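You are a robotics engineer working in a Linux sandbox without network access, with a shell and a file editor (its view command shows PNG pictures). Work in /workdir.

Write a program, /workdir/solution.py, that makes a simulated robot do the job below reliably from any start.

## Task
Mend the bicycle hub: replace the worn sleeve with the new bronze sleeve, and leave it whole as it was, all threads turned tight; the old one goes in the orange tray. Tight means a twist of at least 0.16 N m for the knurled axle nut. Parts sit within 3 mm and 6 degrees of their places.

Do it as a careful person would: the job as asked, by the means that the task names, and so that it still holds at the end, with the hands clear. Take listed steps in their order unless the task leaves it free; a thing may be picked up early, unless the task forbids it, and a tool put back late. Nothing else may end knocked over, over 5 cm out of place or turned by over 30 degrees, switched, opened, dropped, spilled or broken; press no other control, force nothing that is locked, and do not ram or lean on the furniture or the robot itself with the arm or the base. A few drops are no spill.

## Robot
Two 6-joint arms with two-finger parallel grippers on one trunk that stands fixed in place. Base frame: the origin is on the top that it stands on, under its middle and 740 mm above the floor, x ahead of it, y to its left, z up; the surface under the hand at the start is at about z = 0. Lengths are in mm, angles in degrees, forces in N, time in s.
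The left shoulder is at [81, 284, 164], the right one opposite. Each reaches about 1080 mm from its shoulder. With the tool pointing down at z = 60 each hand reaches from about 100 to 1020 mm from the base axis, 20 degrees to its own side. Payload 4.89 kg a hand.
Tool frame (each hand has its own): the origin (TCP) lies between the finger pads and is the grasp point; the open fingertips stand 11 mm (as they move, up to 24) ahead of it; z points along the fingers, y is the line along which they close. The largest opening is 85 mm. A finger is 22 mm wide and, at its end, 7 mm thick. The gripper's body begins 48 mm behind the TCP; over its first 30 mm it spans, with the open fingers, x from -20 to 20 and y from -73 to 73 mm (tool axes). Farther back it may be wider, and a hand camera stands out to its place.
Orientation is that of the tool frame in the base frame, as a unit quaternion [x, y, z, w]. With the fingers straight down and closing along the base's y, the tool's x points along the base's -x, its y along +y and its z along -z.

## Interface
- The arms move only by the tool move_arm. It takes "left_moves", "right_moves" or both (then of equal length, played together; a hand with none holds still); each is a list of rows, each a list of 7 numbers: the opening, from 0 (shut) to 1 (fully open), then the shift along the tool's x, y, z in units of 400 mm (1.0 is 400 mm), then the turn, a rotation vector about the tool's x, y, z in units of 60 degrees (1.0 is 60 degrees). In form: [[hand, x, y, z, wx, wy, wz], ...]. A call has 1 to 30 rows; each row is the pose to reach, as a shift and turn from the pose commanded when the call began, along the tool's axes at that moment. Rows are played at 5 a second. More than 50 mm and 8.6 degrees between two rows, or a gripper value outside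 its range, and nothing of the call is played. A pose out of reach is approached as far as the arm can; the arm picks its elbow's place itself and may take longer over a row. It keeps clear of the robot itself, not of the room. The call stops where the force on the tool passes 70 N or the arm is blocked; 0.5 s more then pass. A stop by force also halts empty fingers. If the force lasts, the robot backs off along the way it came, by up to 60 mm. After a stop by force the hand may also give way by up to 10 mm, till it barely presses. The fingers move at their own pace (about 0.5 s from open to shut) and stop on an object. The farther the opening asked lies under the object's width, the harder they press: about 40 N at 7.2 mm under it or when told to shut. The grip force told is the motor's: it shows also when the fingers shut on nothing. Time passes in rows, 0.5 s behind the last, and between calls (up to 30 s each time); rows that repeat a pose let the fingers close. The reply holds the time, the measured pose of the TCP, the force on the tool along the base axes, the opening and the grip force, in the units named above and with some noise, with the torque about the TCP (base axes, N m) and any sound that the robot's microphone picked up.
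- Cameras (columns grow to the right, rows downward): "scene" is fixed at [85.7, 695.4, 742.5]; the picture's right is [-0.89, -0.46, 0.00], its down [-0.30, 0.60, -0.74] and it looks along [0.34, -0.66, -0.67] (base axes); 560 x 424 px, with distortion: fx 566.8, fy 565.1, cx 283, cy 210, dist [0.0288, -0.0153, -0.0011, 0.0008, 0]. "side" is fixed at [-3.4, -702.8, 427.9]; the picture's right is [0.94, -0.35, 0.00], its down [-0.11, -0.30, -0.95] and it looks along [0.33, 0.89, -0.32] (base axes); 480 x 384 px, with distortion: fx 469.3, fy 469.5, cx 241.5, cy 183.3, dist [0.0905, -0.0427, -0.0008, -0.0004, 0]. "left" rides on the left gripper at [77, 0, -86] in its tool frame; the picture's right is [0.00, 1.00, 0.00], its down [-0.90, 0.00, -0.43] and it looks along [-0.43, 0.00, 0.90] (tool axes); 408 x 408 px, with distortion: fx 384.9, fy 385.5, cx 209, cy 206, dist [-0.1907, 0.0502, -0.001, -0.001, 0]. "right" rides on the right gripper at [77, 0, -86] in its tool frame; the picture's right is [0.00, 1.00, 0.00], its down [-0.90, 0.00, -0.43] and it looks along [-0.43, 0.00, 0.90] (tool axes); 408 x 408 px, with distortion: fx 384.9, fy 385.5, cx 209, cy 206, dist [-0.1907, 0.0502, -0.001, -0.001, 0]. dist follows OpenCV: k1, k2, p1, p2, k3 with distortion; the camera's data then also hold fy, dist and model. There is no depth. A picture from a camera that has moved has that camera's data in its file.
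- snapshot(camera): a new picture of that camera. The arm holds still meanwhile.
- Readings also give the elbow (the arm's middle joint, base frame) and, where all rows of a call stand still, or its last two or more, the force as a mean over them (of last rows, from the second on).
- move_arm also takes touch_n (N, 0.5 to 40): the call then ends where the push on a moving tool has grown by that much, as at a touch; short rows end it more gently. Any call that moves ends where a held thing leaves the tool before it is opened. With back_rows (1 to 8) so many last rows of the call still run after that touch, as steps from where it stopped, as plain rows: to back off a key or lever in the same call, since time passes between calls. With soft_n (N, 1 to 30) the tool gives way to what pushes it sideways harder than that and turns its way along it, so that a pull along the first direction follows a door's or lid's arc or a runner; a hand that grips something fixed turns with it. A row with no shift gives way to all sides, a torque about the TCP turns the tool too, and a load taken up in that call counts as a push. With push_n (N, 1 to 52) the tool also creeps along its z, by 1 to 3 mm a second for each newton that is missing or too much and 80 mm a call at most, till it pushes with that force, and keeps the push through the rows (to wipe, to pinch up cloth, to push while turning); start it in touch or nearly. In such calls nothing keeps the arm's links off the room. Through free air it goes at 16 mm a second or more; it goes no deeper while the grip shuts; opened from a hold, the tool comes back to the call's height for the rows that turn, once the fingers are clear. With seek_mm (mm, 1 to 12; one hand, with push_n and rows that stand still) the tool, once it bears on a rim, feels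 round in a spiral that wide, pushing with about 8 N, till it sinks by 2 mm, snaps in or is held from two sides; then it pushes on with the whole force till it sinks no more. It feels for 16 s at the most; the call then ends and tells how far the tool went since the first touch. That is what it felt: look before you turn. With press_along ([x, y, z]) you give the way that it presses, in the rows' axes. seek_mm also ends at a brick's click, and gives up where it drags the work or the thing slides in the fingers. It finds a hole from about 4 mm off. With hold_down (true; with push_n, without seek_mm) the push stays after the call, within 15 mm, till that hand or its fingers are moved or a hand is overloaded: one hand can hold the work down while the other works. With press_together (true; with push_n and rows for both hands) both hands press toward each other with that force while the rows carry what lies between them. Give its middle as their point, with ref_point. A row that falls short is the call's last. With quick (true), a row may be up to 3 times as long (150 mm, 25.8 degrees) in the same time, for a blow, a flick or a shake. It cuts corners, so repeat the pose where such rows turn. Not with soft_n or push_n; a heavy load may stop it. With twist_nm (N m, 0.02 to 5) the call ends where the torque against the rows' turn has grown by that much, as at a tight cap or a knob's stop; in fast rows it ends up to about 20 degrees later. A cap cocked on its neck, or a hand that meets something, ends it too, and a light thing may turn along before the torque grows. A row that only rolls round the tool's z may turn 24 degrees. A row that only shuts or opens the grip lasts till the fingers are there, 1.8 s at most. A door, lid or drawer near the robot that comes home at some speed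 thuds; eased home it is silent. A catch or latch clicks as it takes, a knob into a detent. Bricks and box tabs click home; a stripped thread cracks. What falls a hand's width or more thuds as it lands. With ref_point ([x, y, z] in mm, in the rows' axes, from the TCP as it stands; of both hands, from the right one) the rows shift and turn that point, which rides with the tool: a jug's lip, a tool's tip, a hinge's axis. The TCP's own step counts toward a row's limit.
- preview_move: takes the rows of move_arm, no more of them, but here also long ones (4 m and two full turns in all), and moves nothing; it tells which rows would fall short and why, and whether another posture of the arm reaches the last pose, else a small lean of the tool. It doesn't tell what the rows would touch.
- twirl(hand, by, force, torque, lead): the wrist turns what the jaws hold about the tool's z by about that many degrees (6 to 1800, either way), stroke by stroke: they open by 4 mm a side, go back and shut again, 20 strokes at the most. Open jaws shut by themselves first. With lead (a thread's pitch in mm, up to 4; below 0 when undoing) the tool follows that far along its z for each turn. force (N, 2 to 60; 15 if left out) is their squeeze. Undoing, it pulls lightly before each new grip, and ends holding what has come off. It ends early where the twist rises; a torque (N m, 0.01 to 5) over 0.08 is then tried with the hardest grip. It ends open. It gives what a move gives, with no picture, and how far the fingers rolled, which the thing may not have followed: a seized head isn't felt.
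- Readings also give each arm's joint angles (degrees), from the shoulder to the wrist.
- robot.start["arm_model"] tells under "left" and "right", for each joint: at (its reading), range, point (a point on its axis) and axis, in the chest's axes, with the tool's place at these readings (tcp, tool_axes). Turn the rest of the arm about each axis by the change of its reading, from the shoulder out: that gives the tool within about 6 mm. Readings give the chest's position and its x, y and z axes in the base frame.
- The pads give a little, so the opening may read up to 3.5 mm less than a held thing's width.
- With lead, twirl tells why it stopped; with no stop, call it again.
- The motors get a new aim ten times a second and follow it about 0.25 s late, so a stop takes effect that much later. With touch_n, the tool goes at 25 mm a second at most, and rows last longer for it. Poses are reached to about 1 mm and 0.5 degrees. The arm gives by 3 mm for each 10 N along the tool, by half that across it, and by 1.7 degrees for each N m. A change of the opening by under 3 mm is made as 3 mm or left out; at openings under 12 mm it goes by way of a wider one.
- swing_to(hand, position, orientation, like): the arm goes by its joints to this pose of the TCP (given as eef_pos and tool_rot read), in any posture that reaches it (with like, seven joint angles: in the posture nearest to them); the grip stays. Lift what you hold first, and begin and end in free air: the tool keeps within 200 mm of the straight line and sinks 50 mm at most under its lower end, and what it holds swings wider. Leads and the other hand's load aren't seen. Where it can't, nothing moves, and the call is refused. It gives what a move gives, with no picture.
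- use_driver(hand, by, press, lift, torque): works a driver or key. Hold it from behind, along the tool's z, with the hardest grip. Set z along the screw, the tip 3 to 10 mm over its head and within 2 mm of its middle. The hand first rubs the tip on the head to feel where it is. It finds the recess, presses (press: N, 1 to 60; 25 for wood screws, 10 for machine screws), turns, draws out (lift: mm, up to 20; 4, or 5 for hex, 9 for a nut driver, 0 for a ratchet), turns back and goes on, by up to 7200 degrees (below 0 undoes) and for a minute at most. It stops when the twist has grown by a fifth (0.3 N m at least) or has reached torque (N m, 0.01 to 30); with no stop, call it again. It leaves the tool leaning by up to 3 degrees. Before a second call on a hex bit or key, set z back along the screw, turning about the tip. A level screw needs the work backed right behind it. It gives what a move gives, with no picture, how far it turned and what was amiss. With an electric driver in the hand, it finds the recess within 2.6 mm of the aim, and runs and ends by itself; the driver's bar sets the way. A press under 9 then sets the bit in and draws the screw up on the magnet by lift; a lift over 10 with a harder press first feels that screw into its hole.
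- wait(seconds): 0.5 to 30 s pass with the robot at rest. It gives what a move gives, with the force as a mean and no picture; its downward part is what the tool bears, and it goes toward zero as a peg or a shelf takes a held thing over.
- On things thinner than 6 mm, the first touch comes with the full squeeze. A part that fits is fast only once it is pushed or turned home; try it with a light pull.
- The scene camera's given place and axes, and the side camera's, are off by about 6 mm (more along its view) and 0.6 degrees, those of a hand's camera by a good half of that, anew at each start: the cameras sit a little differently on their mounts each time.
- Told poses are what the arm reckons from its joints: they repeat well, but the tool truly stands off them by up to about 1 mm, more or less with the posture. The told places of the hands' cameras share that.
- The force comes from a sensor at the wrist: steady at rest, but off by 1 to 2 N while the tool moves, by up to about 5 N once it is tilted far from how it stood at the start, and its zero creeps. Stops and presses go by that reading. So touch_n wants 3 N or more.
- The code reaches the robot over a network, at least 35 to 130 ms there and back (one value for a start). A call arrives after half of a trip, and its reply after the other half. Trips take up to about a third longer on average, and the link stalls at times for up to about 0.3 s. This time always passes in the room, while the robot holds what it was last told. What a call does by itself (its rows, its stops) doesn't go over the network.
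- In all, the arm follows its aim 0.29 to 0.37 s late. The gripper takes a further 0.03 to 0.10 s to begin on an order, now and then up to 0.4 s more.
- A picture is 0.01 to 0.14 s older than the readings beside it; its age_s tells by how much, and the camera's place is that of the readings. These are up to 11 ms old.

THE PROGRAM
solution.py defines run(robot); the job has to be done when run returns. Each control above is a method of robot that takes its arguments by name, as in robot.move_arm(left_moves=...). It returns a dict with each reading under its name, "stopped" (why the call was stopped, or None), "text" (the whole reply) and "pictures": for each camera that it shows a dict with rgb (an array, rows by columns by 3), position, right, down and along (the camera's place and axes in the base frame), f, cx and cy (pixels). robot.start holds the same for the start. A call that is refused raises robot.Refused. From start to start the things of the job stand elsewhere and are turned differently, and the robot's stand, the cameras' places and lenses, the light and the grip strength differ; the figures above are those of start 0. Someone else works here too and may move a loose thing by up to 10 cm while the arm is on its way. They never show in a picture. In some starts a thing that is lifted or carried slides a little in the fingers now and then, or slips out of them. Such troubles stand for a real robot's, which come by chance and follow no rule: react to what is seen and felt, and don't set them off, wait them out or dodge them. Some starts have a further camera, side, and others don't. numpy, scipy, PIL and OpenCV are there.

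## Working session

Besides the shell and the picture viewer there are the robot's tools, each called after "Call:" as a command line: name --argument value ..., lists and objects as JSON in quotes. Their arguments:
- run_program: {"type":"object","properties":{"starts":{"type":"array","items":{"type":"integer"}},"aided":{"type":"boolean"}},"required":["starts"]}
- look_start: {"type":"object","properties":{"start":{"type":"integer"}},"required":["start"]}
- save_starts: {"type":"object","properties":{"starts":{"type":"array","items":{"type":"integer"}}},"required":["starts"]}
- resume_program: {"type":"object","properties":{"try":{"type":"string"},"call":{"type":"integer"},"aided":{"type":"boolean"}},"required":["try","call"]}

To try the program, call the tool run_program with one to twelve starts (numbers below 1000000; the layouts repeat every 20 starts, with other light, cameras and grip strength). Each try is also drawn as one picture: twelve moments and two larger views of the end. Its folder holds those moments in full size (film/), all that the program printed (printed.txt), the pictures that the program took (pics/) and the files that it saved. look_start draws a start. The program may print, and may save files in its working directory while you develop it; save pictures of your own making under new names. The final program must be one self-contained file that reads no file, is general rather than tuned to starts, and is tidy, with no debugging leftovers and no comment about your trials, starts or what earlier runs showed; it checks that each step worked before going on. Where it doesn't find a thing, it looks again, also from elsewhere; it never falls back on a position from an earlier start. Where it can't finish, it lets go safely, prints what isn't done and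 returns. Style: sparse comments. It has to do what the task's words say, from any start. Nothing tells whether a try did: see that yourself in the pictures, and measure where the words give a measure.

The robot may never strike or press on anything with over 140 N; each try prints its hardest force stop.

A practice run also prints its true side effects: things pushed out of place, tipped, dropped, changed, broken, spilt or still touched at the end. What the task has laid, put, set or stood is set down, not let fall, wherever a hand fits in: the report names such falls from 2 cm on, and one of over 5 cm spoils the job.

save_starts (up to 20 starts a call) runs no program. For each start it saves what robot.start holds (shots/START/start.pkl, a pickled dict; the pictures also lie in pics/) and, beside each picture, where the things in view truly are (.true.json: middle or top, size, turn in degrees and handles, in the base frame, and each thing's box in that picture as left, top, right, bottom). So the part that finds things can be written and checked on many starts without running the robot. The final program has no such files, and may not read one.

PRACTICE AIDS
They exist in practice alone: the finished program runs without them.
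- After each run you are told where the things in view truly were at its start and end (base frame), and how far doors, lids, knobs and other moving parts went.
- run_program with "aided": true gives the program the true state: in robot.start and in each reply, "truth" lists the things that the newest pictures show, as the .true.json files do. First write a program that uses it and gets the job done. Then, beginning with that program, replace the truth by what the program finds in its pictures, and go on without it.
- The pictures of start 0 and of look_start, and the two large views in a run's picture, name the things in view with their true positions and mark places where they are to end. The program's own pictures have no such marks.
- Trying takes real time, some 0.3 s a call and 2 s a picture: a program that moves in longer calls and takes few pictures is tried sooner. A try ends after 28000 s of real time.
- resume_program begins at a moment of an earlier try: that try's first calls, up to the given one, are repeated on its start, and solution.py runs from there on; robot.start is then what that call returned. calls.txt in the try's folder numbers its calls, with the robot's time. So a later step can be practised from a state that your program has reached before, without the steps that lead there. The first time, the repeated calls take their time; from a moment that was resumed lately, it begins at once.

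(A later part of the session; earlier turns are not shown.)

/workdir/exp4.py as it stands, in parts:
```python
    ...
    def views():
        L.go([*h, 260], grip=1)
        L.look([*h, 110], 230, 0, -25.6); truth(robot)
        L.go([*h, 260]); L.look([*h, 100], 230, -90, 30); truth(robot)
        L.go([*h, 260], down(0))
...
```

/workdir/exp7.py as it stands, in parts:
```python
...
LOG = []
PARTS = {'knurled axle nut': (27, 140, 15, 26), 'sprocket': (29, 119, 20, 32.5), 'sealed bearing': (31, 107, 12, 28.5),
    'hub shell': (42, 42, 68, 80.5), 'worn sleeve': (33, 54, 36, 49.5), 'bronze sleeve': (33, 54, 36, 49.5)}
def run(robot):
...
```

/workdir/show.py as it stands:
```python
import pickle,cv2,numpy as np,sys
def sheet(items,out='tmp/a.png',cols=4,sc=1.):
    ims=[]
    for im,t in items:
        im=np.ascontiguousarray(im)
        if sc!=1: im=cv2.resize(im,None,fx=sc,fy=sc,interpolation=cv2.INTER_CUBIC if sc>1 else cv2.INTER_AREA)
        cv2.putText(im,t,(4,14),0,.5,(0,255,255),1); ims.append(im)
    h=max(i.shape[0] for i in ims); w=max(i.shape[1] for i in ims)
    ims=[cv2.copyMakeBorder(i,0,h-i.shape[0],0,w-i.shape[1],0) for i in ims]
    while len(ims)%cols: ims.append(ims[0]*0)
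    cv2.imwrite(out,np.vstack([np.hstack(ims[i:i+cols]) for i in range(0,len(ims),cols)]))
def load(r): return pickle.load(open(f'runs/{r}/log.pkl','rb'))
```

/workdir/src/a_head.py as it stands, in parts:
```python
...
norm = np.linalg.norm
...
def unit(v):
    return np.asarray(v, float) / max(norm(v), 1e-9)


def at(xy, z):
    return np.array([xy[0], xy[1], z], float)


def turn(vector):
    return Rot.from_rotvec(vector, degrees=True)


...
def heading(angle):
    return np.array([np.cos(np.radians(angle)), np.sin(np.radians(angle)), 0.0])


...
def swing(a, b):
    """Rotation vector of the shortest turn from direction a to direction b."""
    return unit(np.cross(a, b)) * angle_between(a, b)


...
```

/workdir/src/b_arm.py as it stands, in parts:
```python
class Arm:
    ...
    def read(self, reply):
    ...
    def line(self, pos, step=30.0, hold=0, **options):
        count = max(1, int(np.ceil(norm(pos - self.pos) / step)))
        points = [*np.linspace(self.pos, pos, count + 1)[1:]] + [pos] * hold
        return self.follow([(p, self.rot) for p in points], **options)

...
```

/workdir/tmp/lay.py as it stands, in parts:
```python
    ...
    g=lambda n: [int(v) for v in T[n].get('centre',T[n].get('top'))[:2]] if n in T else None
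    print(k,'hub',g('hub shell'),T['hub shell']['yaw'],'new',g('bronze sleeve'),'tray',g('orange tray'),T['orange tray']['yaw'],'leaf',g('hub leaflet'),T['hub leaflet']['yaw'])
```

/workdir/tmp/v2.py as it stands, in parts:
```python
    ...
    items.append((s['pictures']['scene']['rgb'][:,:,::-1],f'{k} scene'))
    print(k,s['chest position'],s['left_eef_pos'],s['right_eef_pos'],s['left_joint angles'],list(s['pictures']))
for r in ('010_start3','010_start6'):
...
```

View /workdir/tmp/a.png

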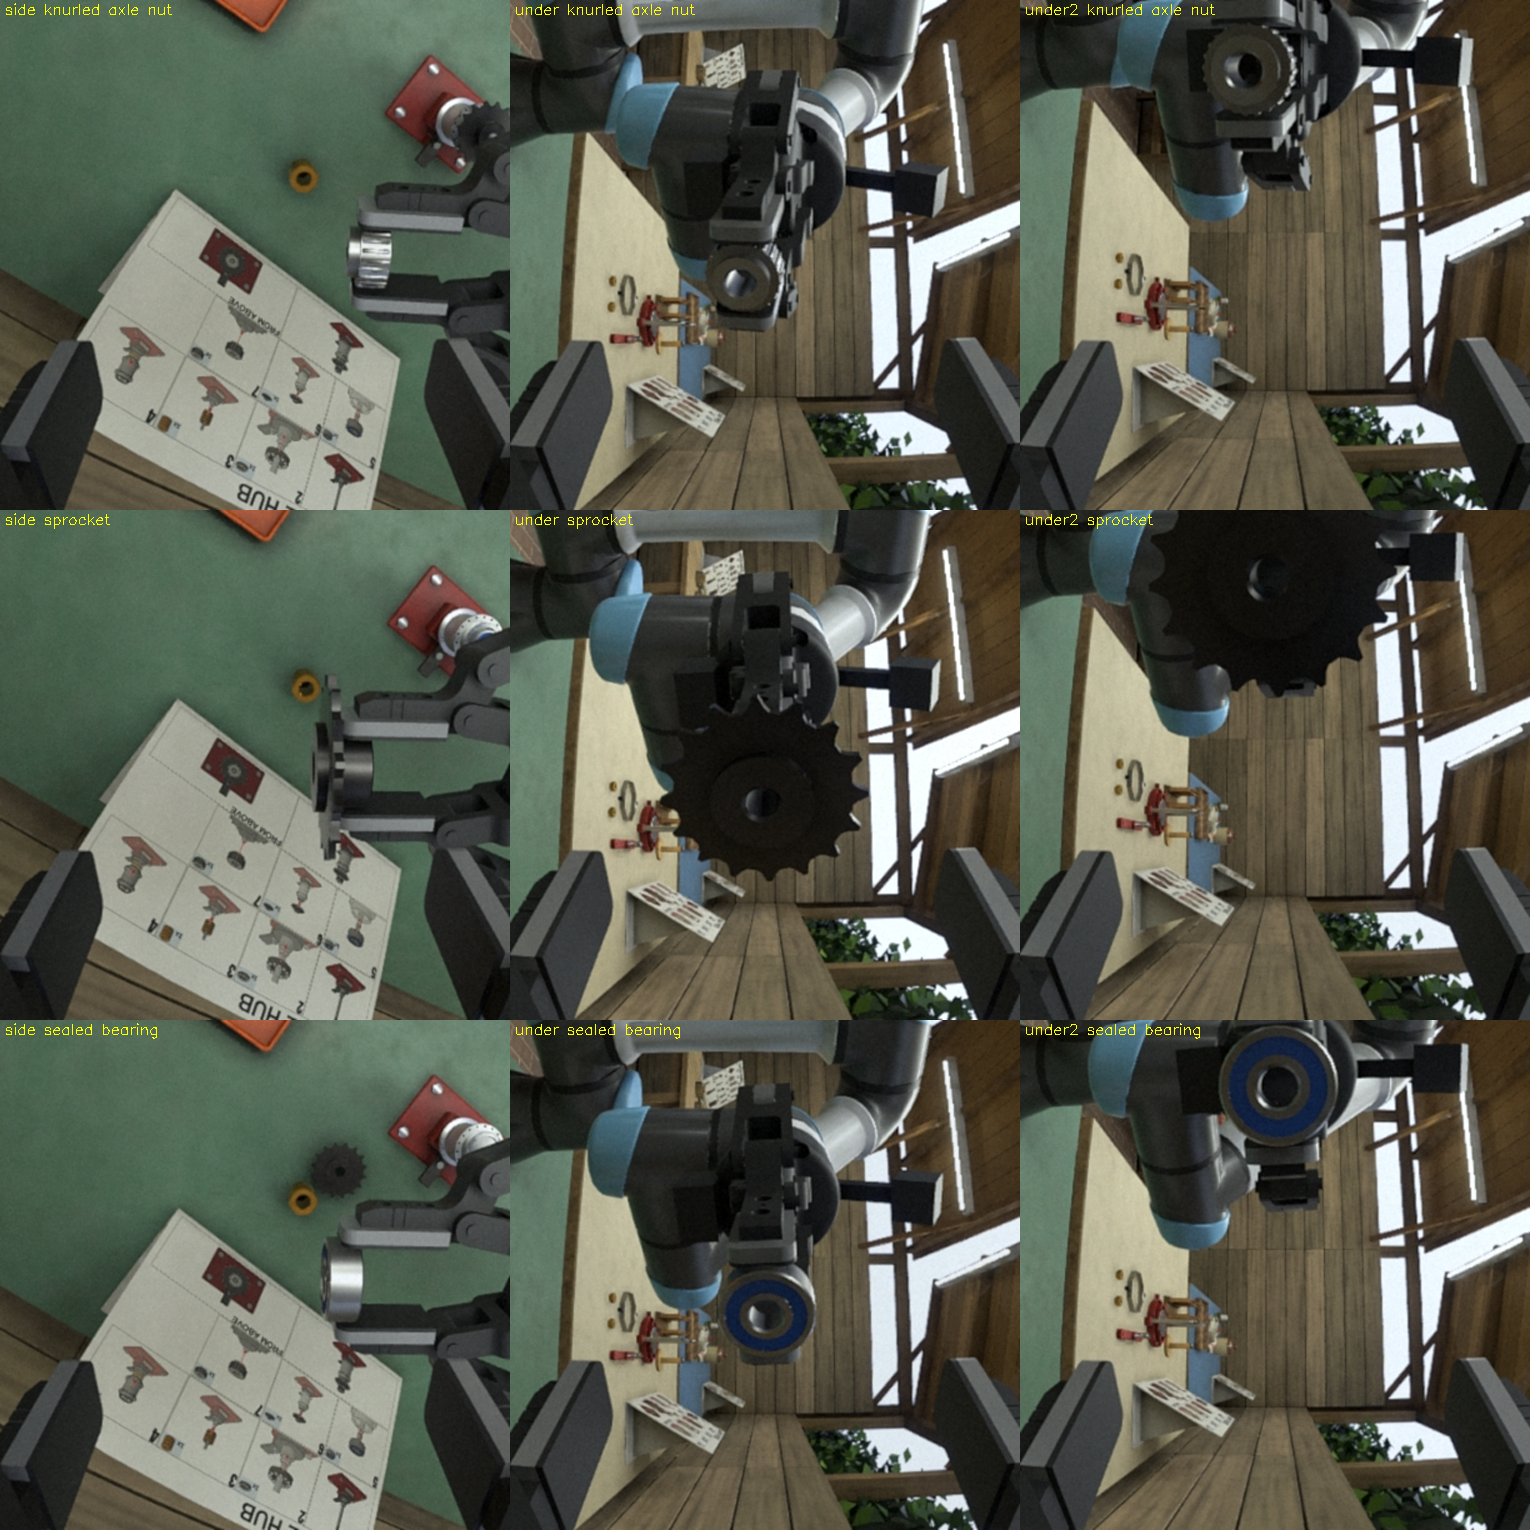

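View /workdir/tmp/b.png

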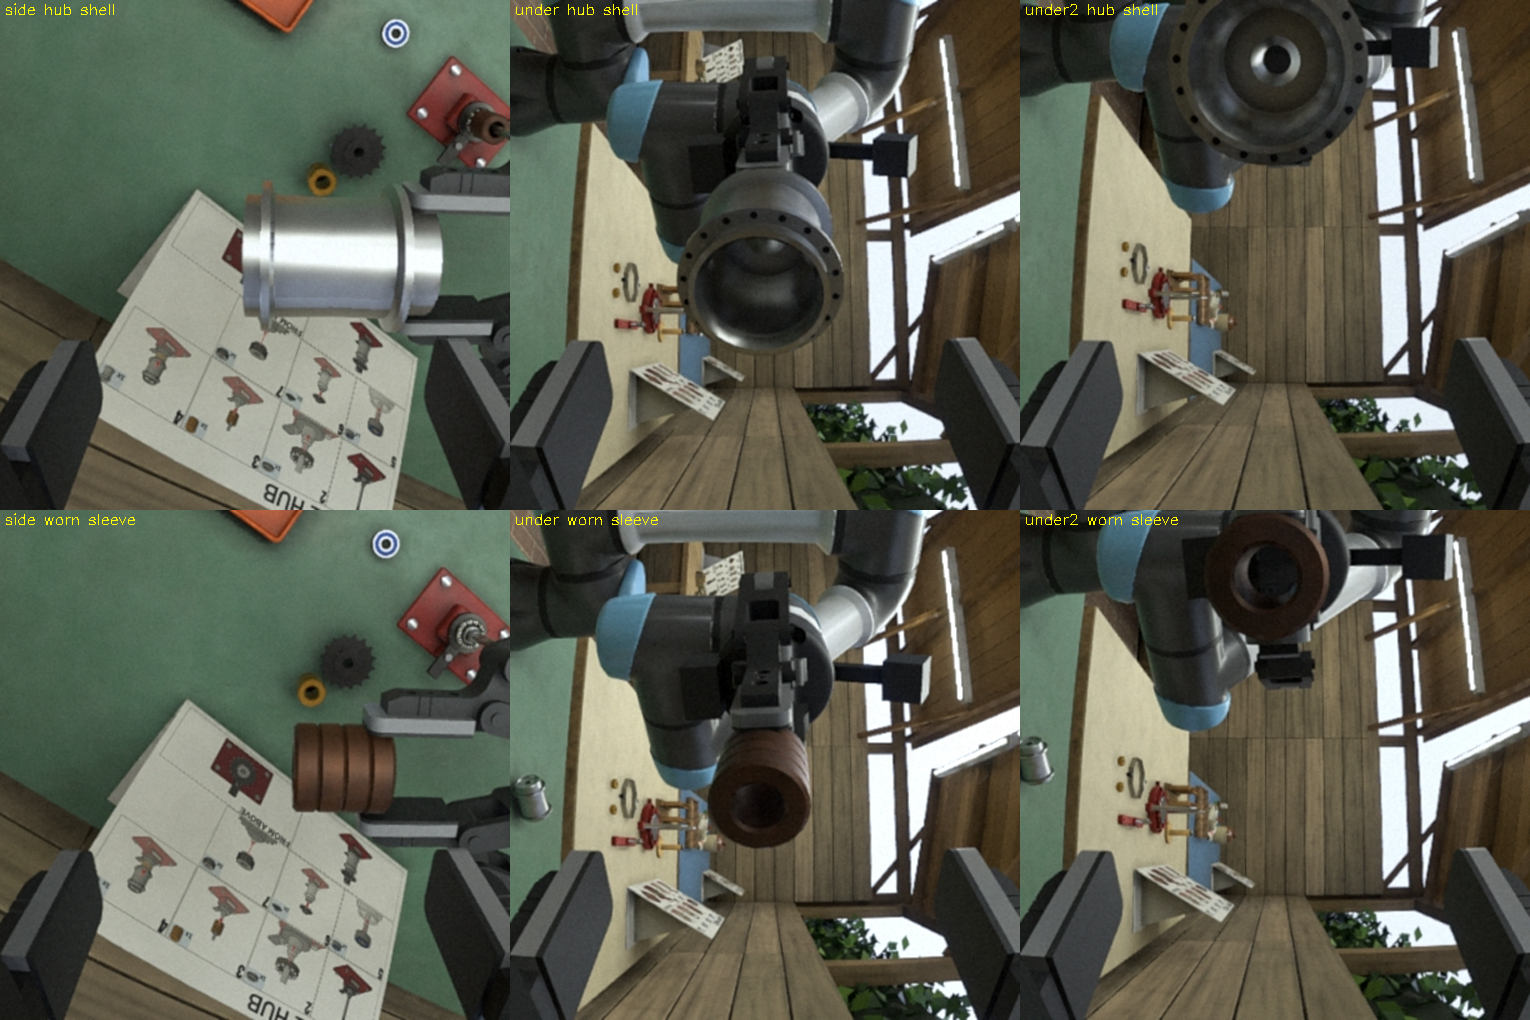

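```bash
cd /workdir && cat > src/c_shape.py <<'E'

class Shape:
    """A turned part: bands of (bottom, top, outer radius, bore radius), and further rims (z, radius)."""

    def __init__(self, bands, marks=()):
        bands = np.array(bands, float)
        self.height = bands[:, 1].max()
        self.bands = bands - [self.height / 2, self.height / 2, 0, 0]
        rims = {(z, r) for low, high, *radii in bands for z in (low, high) for r in radii if r > 0}
        rims = [(z, r) for z, r in rims
                if not all(any(b[end] == z and r in b[2:] for b in bands) for end in (0, 1))]
        self.rims = np.array(sorted(rims) + list(marks), float) - [self.height / 2, 0]

    def depth(self, points):
        """How far points (in the part's axes) lie inside the material; negative outside."""
        r, z = norm(points[..., :2], axis=-1)[..., None], points[..., 2:]
        low, high, outer, bore = self.bands.T
        return np.minimum(np.minimum(z - low, high - z), np.minimum(outer - r, r - bore)).max(axis=-1)

    def outline(self, eye, spacing):
        """Points and tangents of the edges that are seen from eye, all in the part's axes."""
        points, tangents = [], []
        for z, r in self.rims:
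            a = np.linspace(0, 2 * np.pi, int(2 * np.pi * r / spacing) + 4, endpoint=False)
            points.append(np.c_[r * np.cos(a), r * np.sin(a), z + 0 * a])
            tangents.append(np.c_[-np.sin(a), np.cos(a), 0 * a])
        for low, high, r, _ in self.bands:
            if norm(eye[:2]) > r + 1 and high - low > 3.5:
                z = np.arange(low + spacing / 2, high, spacing)
                for side in (1, -1):
                    a = bearing(eye) + side * np.degrees(np.arccos(r / norm(eye[:2])))
                    points.append(heading(a) * r + np.outer(z, Z))
                    tangents.append(np.outer(1 + 0 * z, Z))
        points, tangents = np.concatenate(points), np.concatenate(tangents)
        rays = (eye - points) / norm(eye - points, axis=1)[:, None]
        way = points[:, None] + rays[:, None] * np.arange(0.7, 1.2 * self.height + 12, 1.2)[:, None]
        seen = self.depth(way).max(axis=1) < 0.15
        return points[seen], tangents[seen]


def frame(axis):
    return turn(swing(Z, axis) if axis[2] > -0.9999 else X * 180).as_matrix()

E
cat > src/d_view.py <<'E'

class View:
    """A picture without its lens distortion, with its edge strength for each edge direction."""
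    BINS = 12

    def __init__(self, picture, tool=None, tcp=None, width=None):
        rgb, self.f = picture['rgb'], picture['f']
        self.centre = np.array(rgb.shape[1::-1]) * 0.56
        self.size = tuple(int(v) for v in self.centre * 2)
        lens = np.array([[self.f, 0, picture['cx']], [0, picture.get('fy', self.f), picture['cy']], [0, 0, 1]])
        flat = np.array([[self.f, 0, self.centre[0]], [0, self.f, self.centre[1]], [0, 0, 1]])
        dist = np.array(picture.get('dist', [0] * 5), float)
        maps = cv2.initUndistortRectifyMap(lens, dist, None, flat, self.size, cv2.CV_32FC1)
        self.rgb = cv2.remap(rgb, *maps, cv2.INTER_CUBIC, borderMode=cv2.BORDER_REPLICATE)
        self.valid = cv2.erode(cv2.remap(np.ones(rgb.shape[:2], np.uint8), *maps, cv2.INTER_NEAREST),
                               np.ones((5, 5)), borderValue=0)
        axes = np.array([picture[key] for key in ('right', 'down', 'along')], float).T
        self.told = np.array(picture['position'], float), Rot.from_matrix(axes).as_matrix()
        self.correct(np.zeros(6))
        if tool is not None:
            for corners in finger_boxes(width):
                hull = cv2.convexHull(np.int32(self.project(tcp + tool.apply(corners))))
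                cv2.fillConvexPoly(self.valid, hull, 0)
        tone = cv2.GaussianBlur(np.log(self.rgb.astype(np.float32) + 25), (0, 0), 0.8)
        self.gx, self.gy = (cv2.Sobel(tone, cv2.CV_32F, *d, scale=1 / 8) for d in ((1, 0), (0, 1)))
        self.maps = {}

    def pose(self, error):
        eye, axes = self.told
        return eye + axes @ error[:3], axes @ turn(error[3:]).as_matrix()

    def correct(self, error):
        self.eye, self.axes = self.pose(error)

    def project(self, points, pose=None):
        eye, axes = pose or (self.eye, self.axes)
        local = (points - eye) @ axes
        return local[..., :2] / np.maximum(local[..., 2:], 5) * self.f + self.centre

    def on_plane(self, pixels, z):
        rays = np.insert((np.asarray(pixels) - self.centre) / self.f, 2, 1, axis=-1) @ self.axes.T
        return self.eye + rays * (z - self.eye[2]) / np.minimum(rays[..., 2:], -1e-3)

    def scale(self, point):
        return self.f / max((point - self.eye) @ self.axes[:, 2], 20)

    def lookup(self, image, points):
        u, v = np.moveaxis(np.clip(np.round(self.project(points)), 0, np.subtract(self.size, 1)).astype(int), -1, 0)
        return image[v, u]

    def shows(self, points):
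        return self.lookup(self.valid, points) > 0

    def evidence(self, slack):
        """Per edge direction and pixel: from -1 (no such edge within slack pixels) to 1; 0 where hidden."""
        if slack not in self.maps:
            layers = []
            for angle in np.arange(self.BINS) * np.pi / self.BINS:
                c, s = np.float32([np.cos(angle), np.sin(angle)])
                edge = np.abs(self.gx * c + self.gy * s) - np.abs(self.gy * c - self.gx * s)
                edge = np.maximum(edge.max(axis=2), 0)
                edge = edge / (cv2.dilate(edge, np.ones((3, 3))) + EDGE_FLOOR)
                edge = cv2.dilate(edge, cv2.getStructuringElement(cv2.MORPH_ELLIPSE, (2 * slack + 1,) * 2))
                layers.append((edge * 2 - 0.8) * self.valid)
            self.maps[slack] = np.array(layers, np.float32)
        return self.maps[slack]

    def edges(self, shape, centre, axis, spacing):
        """The shape's visible edge points (from its centre), their normals in the picture, their lengths."""
        axes = frame(axis)
        points, tangents = shape.outline((self.eye - centre) @ axes, spacing)
        points = points @ axes.T
        along = self.project(centre + points + tangents @ axes.T * 0.5) - self.project(centre + points)
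        length = norm(along, axis=1) + 1e-6
        return points, along[:, ::-1] * [1, -1] / length[:, None], length * 2 * spacing / self.scale(centre)

    def match(self, points, normals, reach):
        """The strongest edge across each point within reach pixels: its place and a weight."""
        pixels = self.project(points)
        steps = np.arange(-reach - 0.5, reach + 0.75, 0.25)
        u, v = np.float32(np.moveaxis(pixels[:, None] + normals[:, None] * steps[:, None], -1, 0))
        gx, gy = (cv2.remap(g, u, v, cv2.INTER_CUBIC) for g in (self.gx, self.gy))
        nx, ny = normals.T[:, :, None, None]
        edge = norm(gx * nx + gy * ny, axis=2) - 0.5 * norm(gy * nx - gx * ny, axis=2)
        peak = (edge[:, 1:-1] >= edge[:, :-2]) & (edge[:, 1:-1] >= edge[:, 2:])
        edge = np.maximum(edge[:, 1:-1], 0) * peak
        edge = edge / (edge + 2 * EDGE_FLOOR) * np.exp(-0.5 * (steps[1:-1] / reach) ** 2)
        return pixels + normals * steps[1:-1][edge.argmax(axis=1), None], edge.max(axis=1) * self.shows(points)


def finger_boxes(width):
    """Corners of boxes that cover the fingers, in tool axes."""
    tip, inner = fingertip(width), max(width / 2 - 1.5, 0)
    boxes = [(12.5, inner, inner + 11, tip - 40, tip + 1.5), (15, inner + 5, inner + 20, tip - 45, tip - 4),
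             (20, min(inner, 22), inner + 34, -60, tip - 36)]
    return [np.array([(x, side * y, z) for x in (-half, half) for y in (near, far) for z in (back, front)])
            for half, near, far, back, front in boxes for side in (1, -1)]


def fingertip(width):
    return 24 - 57 + np.sqrt(57 ** 2 - (max(width - 12, 0) / 2) ** 2)


def scores(shape, views, centres, axis, slack):
    """Length (mm) of the shape's edges that the views confirm, less those they deny, for each centre."""
    middle, total = centres.mean(axis=0), np.zeros(len(centres))
    for view in views:
        pixels = int(round(slack * view.scale(middle)))
        points, normals, length = view.edges(shape, middle, axis, max(1.5, 2 * slack))
        layer = np.round(np.arctan2(normals[:, 1], normals[:, 0]) / np.pi * View.BINS).astype(int) % View.BINS
        local = np.float32((centres - view.eye) @ view.axes).T[:, :, None] + np.float32(points @ view.axes).T[:, None]
        zoom = view.f / np.maximum(local[2], 5)
        u, v = (np.clip(local[k] * zoom + np.float32(view.centre[k] + 0.5), 0, view.size[k] - 1).astype(np.int32)
                for k in (0, 1))
        total += view.evidence(pixels)[layer, v, u] @ length
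    return total / len(views)


def align(shape, views, place, spread, reaches=(3, 2, 1.5)):
    """Fit the parameters of place(x) -> (centre, axis, camera error or None) to the edges in the views."""
    x = np.zeros(len(spread))
    for reach in reaches:
        centre, axis, error = place(x)
        pairs = []
        for view in views:
            if error is not None:
                view.correct(error)
            points, normals, length = view.edges(shape, centre, axis, 1.5)
            if len(points):
                pixels, weight = view.match(centre + points, normals, reach)
                pairs.append((view, points, pixels, normals * (weight * np.sqrt(length / 1.5))[:, None]))

        def misfit(y, first=axis):
            centre, axis, error = place(y)
            spin = turn(swing(first, axis))
            return np.concatenate([y / spread] + [
                ((view.project(centre + spin.apply(points), None if error is None else view.pose(error))
                  - pixels) * normals).sum(axis=1) for view, points, pixels, normals in pairs])

        x = least_squares(misfit, x, x_scale=spread, loss='soft_l1', f_scale=0.4, max_nfev=12).x
    return x

E
cat > src/k_const.py <<'E'
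EDGE_FLOOR = 0.02
SHAPES = dict(
 nut=Shape([(0, 4, 10.3, 5.5), (4, 15, 13.5, 5.5)]),
 sprocket=Shape([(0, 5, 17.5, 5.5), (5, 8, 30.5, 5.5), (8, 20, 14.5, 5.5)]),
 bearing=Shape([(0, 12, 15.5, 5.5)], [(z, r) for z in (0, 12) for r in (8.3, 13)]),
 shell=Shape([(0, 6, 21.5, 19.5), (6, 9, 27.5, 19.5), (9, 54, 21.5, 19.5), (54, 57, 27.5, 5.5), (57, 65, 21.5, 5.5), (65, 68, 21.5, 17.5)]),
 sleeve=Shape([(0, 36, 16.5, 9)], [(z, 16.5) for z in (9, 18, 27)]))
E
cat > dv.py <<'E'
import sys,pickle,cv2,numpy as np,glob
for f in ('a_head','b_arm','c_shape','d_view','k_const'): exec(open(f'/workdir/src/{f}.py').read())
from show import sheet,load
KEY={'knurled axle nut':'nut','sprocket':'sprocket','sealed bearing':'bearing','hub shell':'shell','worn sleeve':'sleeve','bronze sleeve':'sleeve'}
def mk(e): return View(e['pic'],Rot.from_quat(e['quat']),e['p'],e['w'])
def tr(e,n):
    for t in e['truth']:
        if t['name']==n: return t
def draw(v,fits,crop=None,z=3,mask=False):
    im=v.rgb[:,:,::-1].copy()
    if mask: im[v.valid==0]=im[v.valid==0]//2+np.uint8([90,0,90])
    im=cv2.resize(im,None,fx=z,fy=z,interpolation=cv2.INTER_CUBIC)
    for sh,c,a in fits:
        p,n,l=v.edges(sh,c,a,2.)
        for u in v.project(c+p): cv2.circle(im,tuple(np.int32(((u+.5)*z-.5)*16)),16 if z>1 else 4,(0,0,255),-1,cv2.LINE_AA,4)
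    if crop:
        u=(v.project(fits[0][1])*z).astype(int); r=crop
        im=cv2.copyMakeBorder(im,r,r,r,r,0); u=np.clip(u,0,np.array(v.size)*z); im=im[u[1]:u[1]+2*r,u[0]:u[0]+2*r]
    return im
def grid(c,r,s,rz=0):
    a=np.arange(-r,r+.01,s); b=np.arange(-rz,rz+.01,s)
    return c+np.stack(np.meshgrid(a,a,b),-1).reshape(-1,3)
E
cat > tmp/v4.py <<'E'
import sys; sys.path.insert(0,'.')
from dv import *
L=load('011_start23'); items=[]
for e in L:
    if e['tag'].startswith('side'):
        n=e['tag'][5:]; sh=SHAPES[KEY[n]]; v=mk(e); c=np.array(tr(e,n)['centre']); a=-Rot.from_quat(e['lquat']).apply(Z)
        ray=unit(c-v.eye); s=unit(np.cross(a,ray)); 
        G=c+np.array([a*i+s*j for i in np.arange(-6,6,.5) for j in np.arange(-6,6,.5)])
        c=G[scores(sh,[v],G,a,.3).argmax()]
        x=align(sh,[v],lambda x:(c+x[:3],unit(a+s*x[3]+ray*x[4]),None),np.array([2,2,2,.03,.03]))
        c,a=c+x[:3],unit(a+s*x[3]+ray*x[4]); print(n,x.round(2))
        ray=unit(c-v.eye); s=unit(np.cross(a,ray)); k=7
        zz,rr=np.meshgrid(np.arange(-4,72,1/k),np.arange(-36,36,1/k))
        u=v.project(c+a*(zz[...,None]-sh.height/2)+s*rr[...,None]).astype(np.float32)
        im=cv2.remap(v.rgb[:,:,::-1],u[...,0],u[...,1],cv2.INTER_CUBIC); im=(255*(im/255)**.7).astype(np.uint8)
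        for lo,hi,r,b in sh.bands:
            for sg in (1,-1): cv2.line(im,(int((lo+sh.height/2+4)*k),int((36+sg*r)*k)),(int((hi+sh.height/2+4)*k),int((36+sg*r)*k)),(0,0,255),1)
        for z in range(0,71,5): cv2.line(im,((z+4)*k,0),((z+4)*k,25),(0,255,255),1)
        items.append((im,n))
e=[e for e in L if e['tag']=='ref hub shell'][0]; items.append((draw(mk(e),[],z=1,mask=True),''))
sheet(items,'tmp/a.png',3)
E
python3 tmp/v4.py
```

```text
knurled axle nut [-0.18 -0.88  1.58  0.    0.  ]
sprocket [-0.92 -1.12  3.28 -0.01 -0.02]
sealed bearing [ 0.62  0.17 -0.11  0.    0.  ]Traceback (most recent call last):
  File "/workdir/tmp/v4.py", line 6, in <module>
    n=e['tag'][5:]; sh=SHAPES[KEY[n]]; v=mk(e); c=np.array(tr(e,n)['centre']); a=-Rot.from_quat(e['lquat']).apply(Z)
                                                           ~~~~~~~^^^^^^^^^^
TypeError: 'NoneType' object is not subscriptable
```

View /workdir/tmp/a.png

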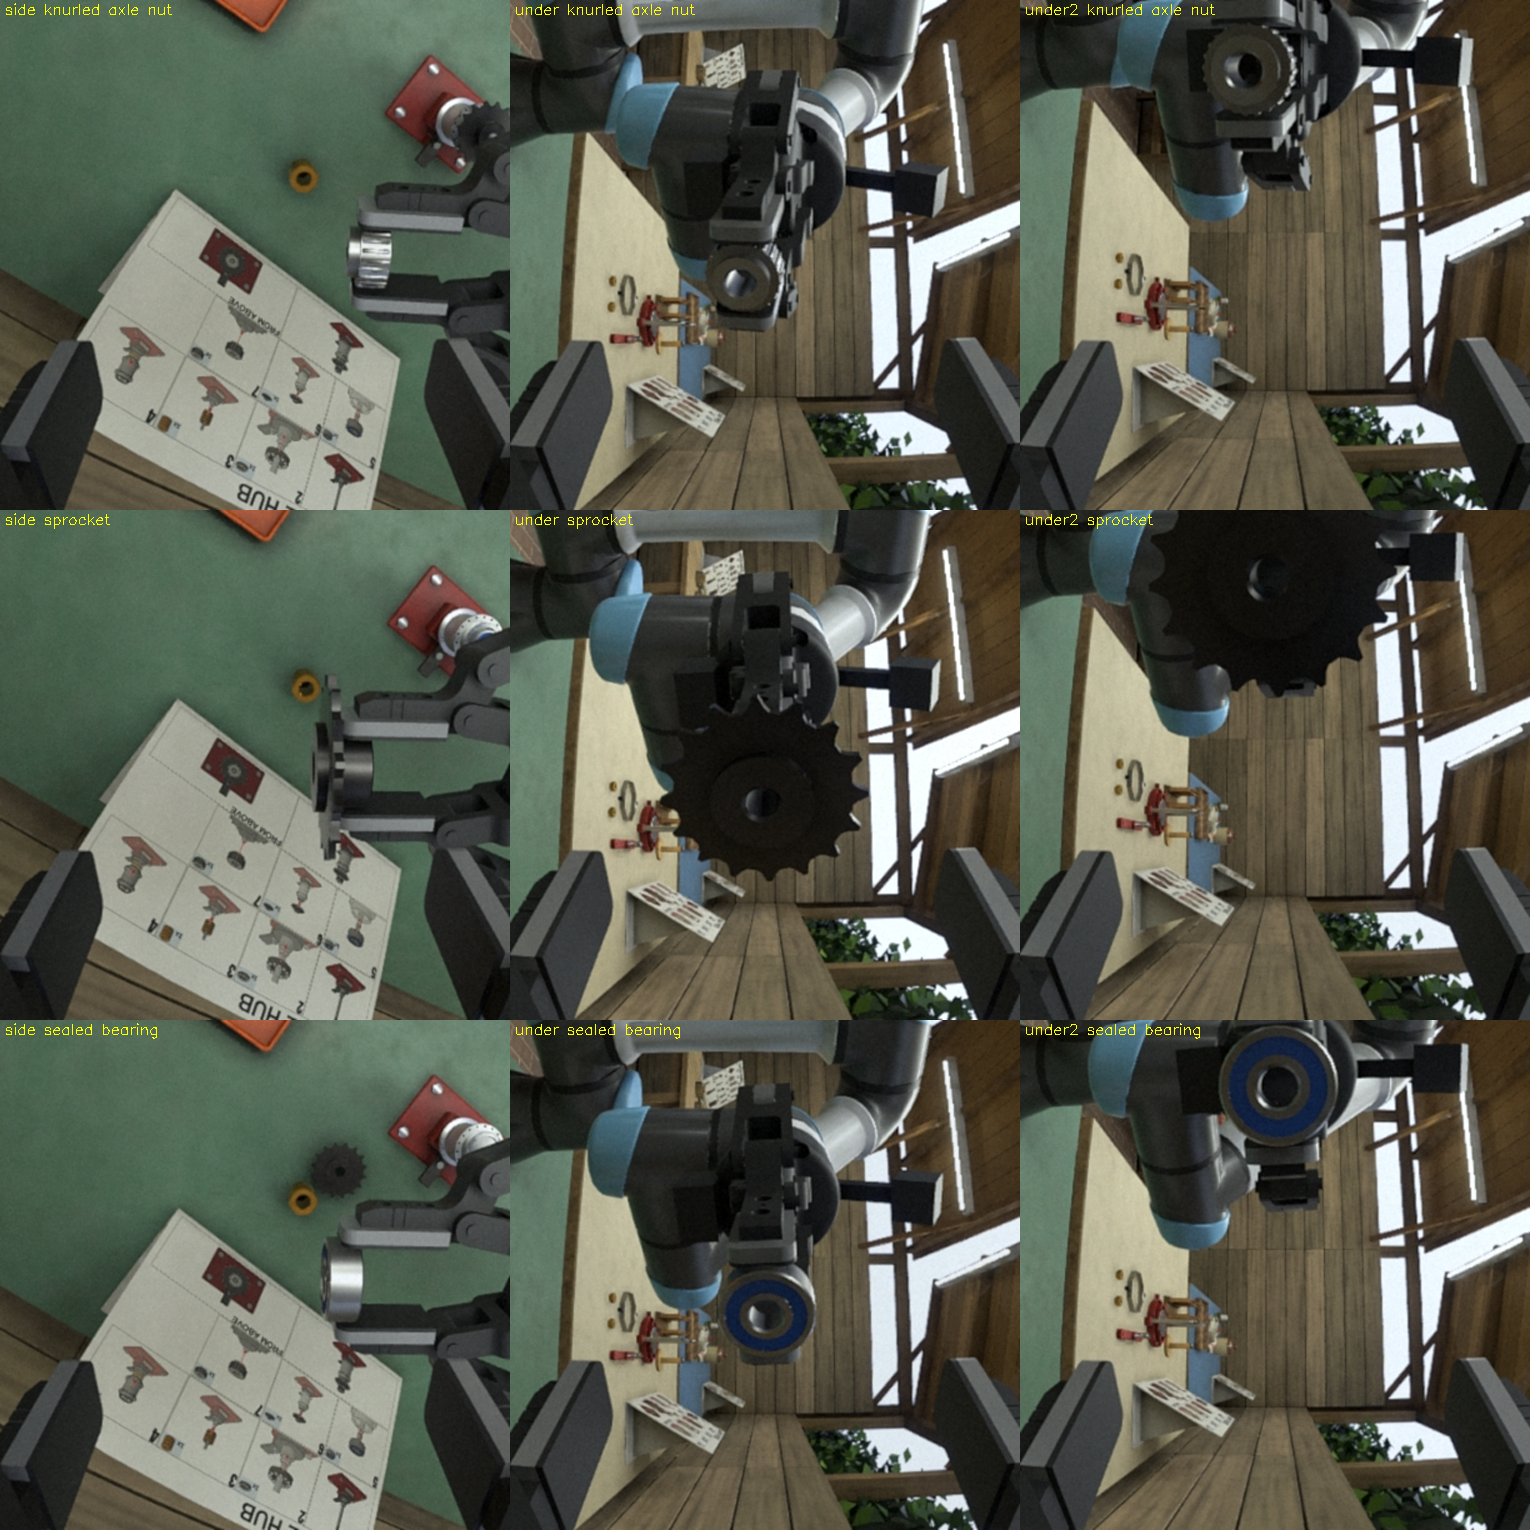

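```bash
cd /workdir && rm -f tmp/a.png && sed -i "s/c=np.array(tr(e,n)\['centre'\]); a=-Rot.from_quat(e\['lquat'\]).apply(Z)/a=-Rot.from_quat(e['lquat']).apply(Z); c=e['lp']-a*{'nut':18.5,'sprocket':22.5,'bearing':22.5,'shell':46.5,'sleeve':31.5}[KEY[n]]/" tmp/v4.py && python3 tmp/v4.py
```

```text
knurled axle nut [-0.28 -0.72  1.42  0.    0.  ]
sprocket [ 0.21 -0.29  1.04  0.    0.  ]
sealed bearing [ 0.38 -0.02  0.44  0.    0.  ]
hub shell [ 0.36  0.35 -1.23  0.    0.  ]
worn sleeve [ 0.15  0.3  -0.47  0.01 -0.04]
```

View /workdir/tmp/a.png

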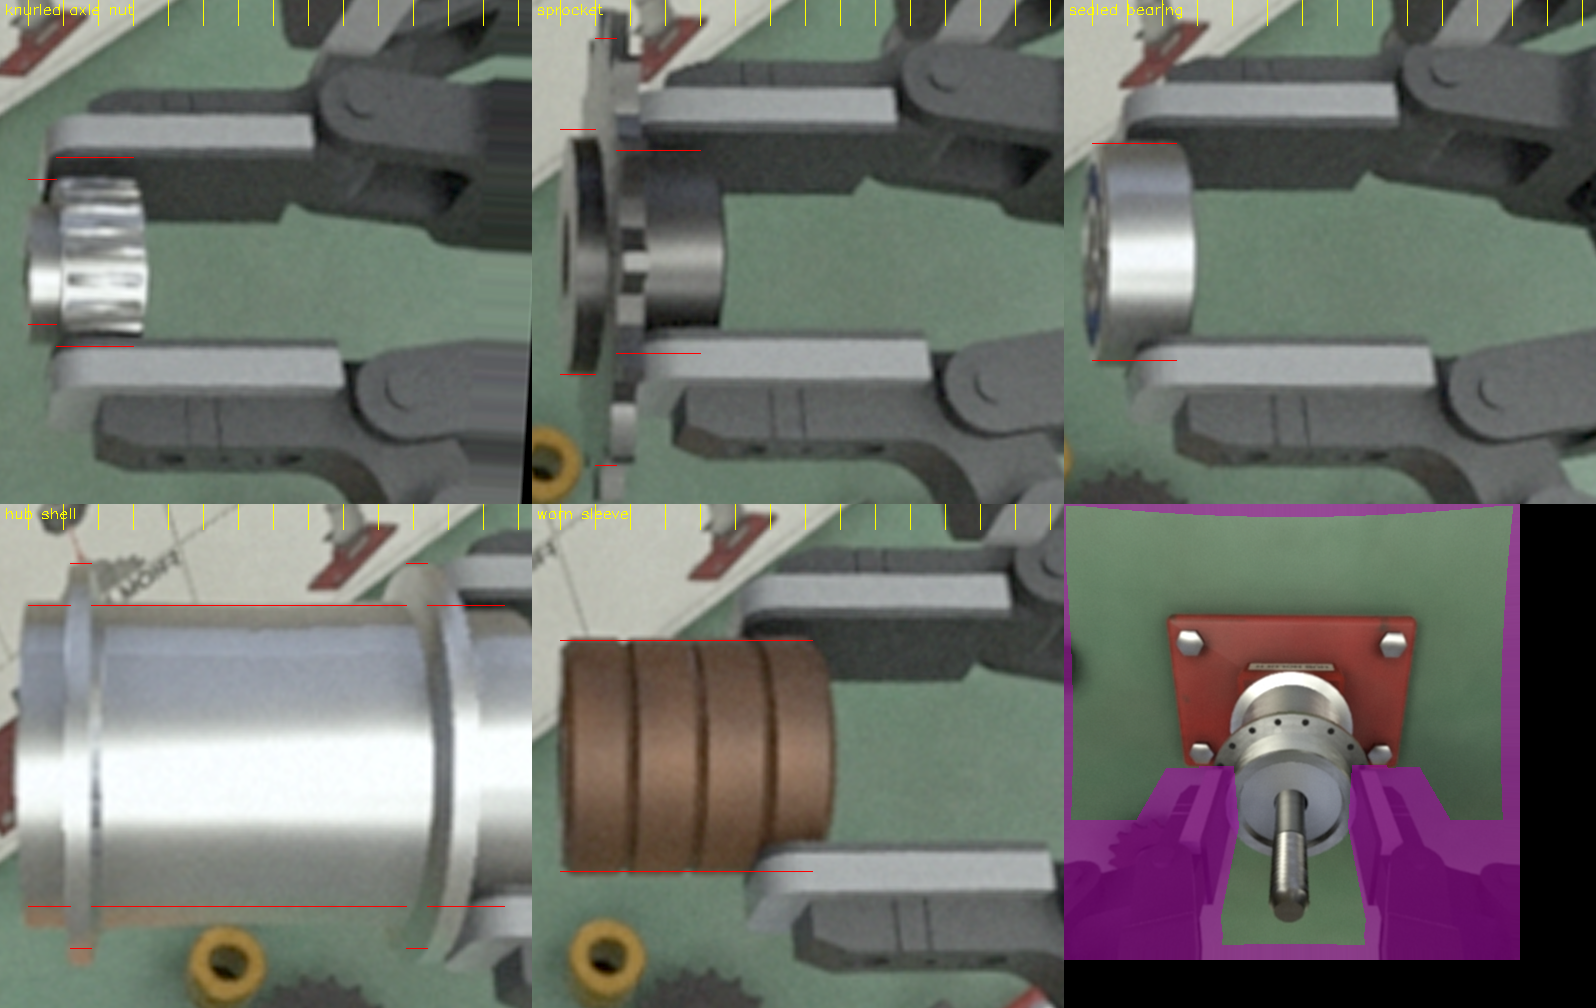

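```bash
cd /workdir && rm -f tmp/a.png && python3 - <<'E'
s=open('src/d_view.py').read()
s=s.replace("def __init__(self, picture, tool=None, tcp=None, width=None):","def __init__(self, picture, tool=None, tcp=None, width=None, holding=False):")
s=s.replace("finger_boxes(width):\n                hull","finger_boxes(width, holding):\n                hull")
a=s.index("def finger_boxes"); b=s.index("def fingertip")
s=s[:a]+'''def finger_boxes(width, holding):
    """Corners of boxes that cover what the fingers hide, in tool axes."""
    tip, inner = fingertip(width), max(width / 2 - (0 if holding else 2), 0)
    boxes = [(12, inner, inner + 10, tip - 40, tip + 1.5), (12, inner + 5, inner + 18, tip - 45, tip - 4),
             (17, min(inner, 24), inner + 30, -55, tip - 38)]
    return [np.array([(x, side * y, z) for x in (half, 6 if holding else -half) for y in (near, far)
                      for z in (back, front)]) for half, near, far, back, front in boxes for side in (1, -1)]


'''+s[b:]
open('src/d_view.py','w').write(s)
E
cat > src/k_const.py <<'E'
EDGE_FLOOR = 0.02
SHAPES = dict(
 nut=Shape([(0, 4, 10.3, 5.5), (4, 15, 13.5, 5.5)]),
 sprocket=Shape([(0, 5, 17, 5.5), (5, 8, 30.5, 5.5), (8, 20, 14.5, 5.5)]),
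 bearing=Shape([(0, 12, 15.5, 5.5)], [(z, r) for z in (0, 12) for r in (8.3, 13)]),
 shell=Shape([(0, 6, 22.3, 19.5), (6, 9, 27.5, 19.5), (9, 55, 21.7, 19.5), (55, 58, 27.5, 5.5), (58, 65, 21, 5.5), (65, 68, 21, 17.5)]),
 sleeve=Shape([(0, 36, 16.5, 9)], [(z, 16.5) for z in (9, 18, 27)]))
STACK = Shape([(0, 3, 27.5, 0), (3, 49, 21.7, 0), (49, 52, 27.5, 0), (52, 76, 21, 0), (76, 79, 30.5, 0), (79, 91, 14.5, 0), (96, 107, 13.5, 5.5)])
STACK_Z = 48 + 107 / 2
E
cat >> dv.py <<'E'
RUNS=sorted(r.split('/')[-2] for r in glob.glob('/workdir/runs/0*/log.pkl') if r.split('/')[-2][:3] in('009','010','011'))
def calib(L,guess):
    vs=[mk(e) for e in L if e['tag']=='calib']
    c=at(guess,STACK_Z)
    # coarse: per-view shifts
    obs=[]
    for v in vs:
        G=grid(c,10,1.); s=scores(STACK,[v],G,Z,.7); obs.append(v.project(G[s.argmax()]+Z*40))
    spread=np.array([10,10,2.5,2.5,2.5,.3,.3,.3])
    x0=least_squares(lambda x:np.r_[x/spread,np.concatenate([v.project(c+at(x,40),v.pose(x[2:]))-o for v,o in zip(vs,obs)])],np.zeros(8),loss='soft_l1').x
    x=x0+align(STACK,vs,lambda x:(c+at(x0+x,0),Z,(x0+x)[2:]),spread)
    for v in vs: v.correct(x[2:])
    return c+at(x,0),x[2:],vs
E
cat > tmp/v5.py <<'E'
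import sys,time; sys.path.insert(0,'.')
from dv import *
C={}
for r in RUNS:
    L=load(r); h=np.array([tr(e,'knurled axle nut') for e in L if tr(e,'knurled axle nut')][0]['centre'])
    t=time.time(); c,err,vs=calib(L,h+[2,-3,0]); C[r]=(c,err)
    print(r,(c-h)[:2].round(2),err.round(2),round(scores(STACK,vs,c[None],Z,0)[0]),round(time.time()-t,1))
    if r=='011_start5': sheet([(draw(v,[(STACK,c,Z)],200,2),'') for v in vs],'tmp/a.png',3)
pickle.dump(C,open('tmp/cal.pkl','wb'))
E
python3 tmp/v5.py
```

```text
009_start0 [ 0.05 -0.58] [-1.34 -0.69  3.19  0.36  0.32  0.11] 146 4.4
009_start13 [0.6  0.71] [ 0.11  3.4  -3.91 -0.39  0.2   0.08] 126 5.0
010_start1 [-0.53  0.06] [-1.16 -1.94 -1.77  0.02 -0.08 -0.03] 154 4.1
010_start10 [ 0.38 -0.17] [ 0.93  0.76 -2.95  0.11 -0.07 -0.1 ] 98 5.4
010_start11 [-0.63 -0.57] [-0.34 -1.68 -1.61  0.08 -0.11 -0.05] 117 5.1
010_start12 [-0.06  0.17] [ 3.32 -3.57  0.34  0.14  0.24  0.05] 145 4.5
010_start2 [-0.33  0.73] [-0.41  3.24 -0.47 -0.11 -0.19 -0.06] 145 4.0
010_start3 [ 0.26 -0.47] [-0.04  0.34 -0.27 -0.72 -0.13 -0.01] 137 4.0
010_start4 [ 0.81 -0.26] [-3.43  3.71  4.97 -0.5  -0.07  0.07] 115 4.1
010_start5 [ 0.48 -0.22] [ 1.15 -0.48 -4.91 -0.26 -0.09 -0.07] 105 4.1
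010_start6 [-0.88 -0.16] [ 0.19 -1.02  3.96 -0.3  -0.05 -0.06] 83 4.0
010_start7 [ 0.36 -0.29] [-2.2   1.71 -3.24 -0.11 -0.13  0.01] 137 4.0
010_start8 [-0.1   0.64] [-1.06 -1.61  4.89  0.09 -0.23 -0.06] 131 3.9
010_start9 [1.07 0.06] [-0.46  0.58  6.   -0.3  -0.06  0.03] 141 4.1
011_start2 [-0.15  0.69] [-0.66  2.84 -1.29 -0.26 -0.12 -0.13] 148 2.8
011_start23 [ 0.21 -0.39] [-0.31  1.77 -2.42 -0.26  0.39 -0.4 ] 161 2.9
011_start25 [ 0.29 -0.18] [-4.45 -0.6   4.17 -0.07 -0.22 -0.01] 151 3.4
011_start3 [ 0.35 -0.32] [-0.03 -0.21 -1.73 -0.92 -0.06  0.06] 144 3.5
011_start4 [ 0.87 -0.31] [-2.73  3.09  3.73 -0.71 -0.31  0.37] 119 2.9
011_start43 [-0.14 -0.31] [-1.1   1.62  4.36 -0.53  0.02 -0.01] 106 2.9
011_start45 [ 0.4  -0.06] [-1.29 -1.71  3.12 -0.18 -0.27  0.34] 112 2.9
011_start5 [ 0.44 -0.2 ] [ 1.58 -1.8  -9.81 -0.79 -0.23  0.3 ] 171 3.9
011_start7 [ 0.34 -0.34] [-2.28  1.33 -4.34 -0.23 -0.12 -0.25] 148 3.4
011_start9 [1.1  0.11] [-1.01  0.92  5.57 -0.25  0.12  0.06] 132 3.0
```

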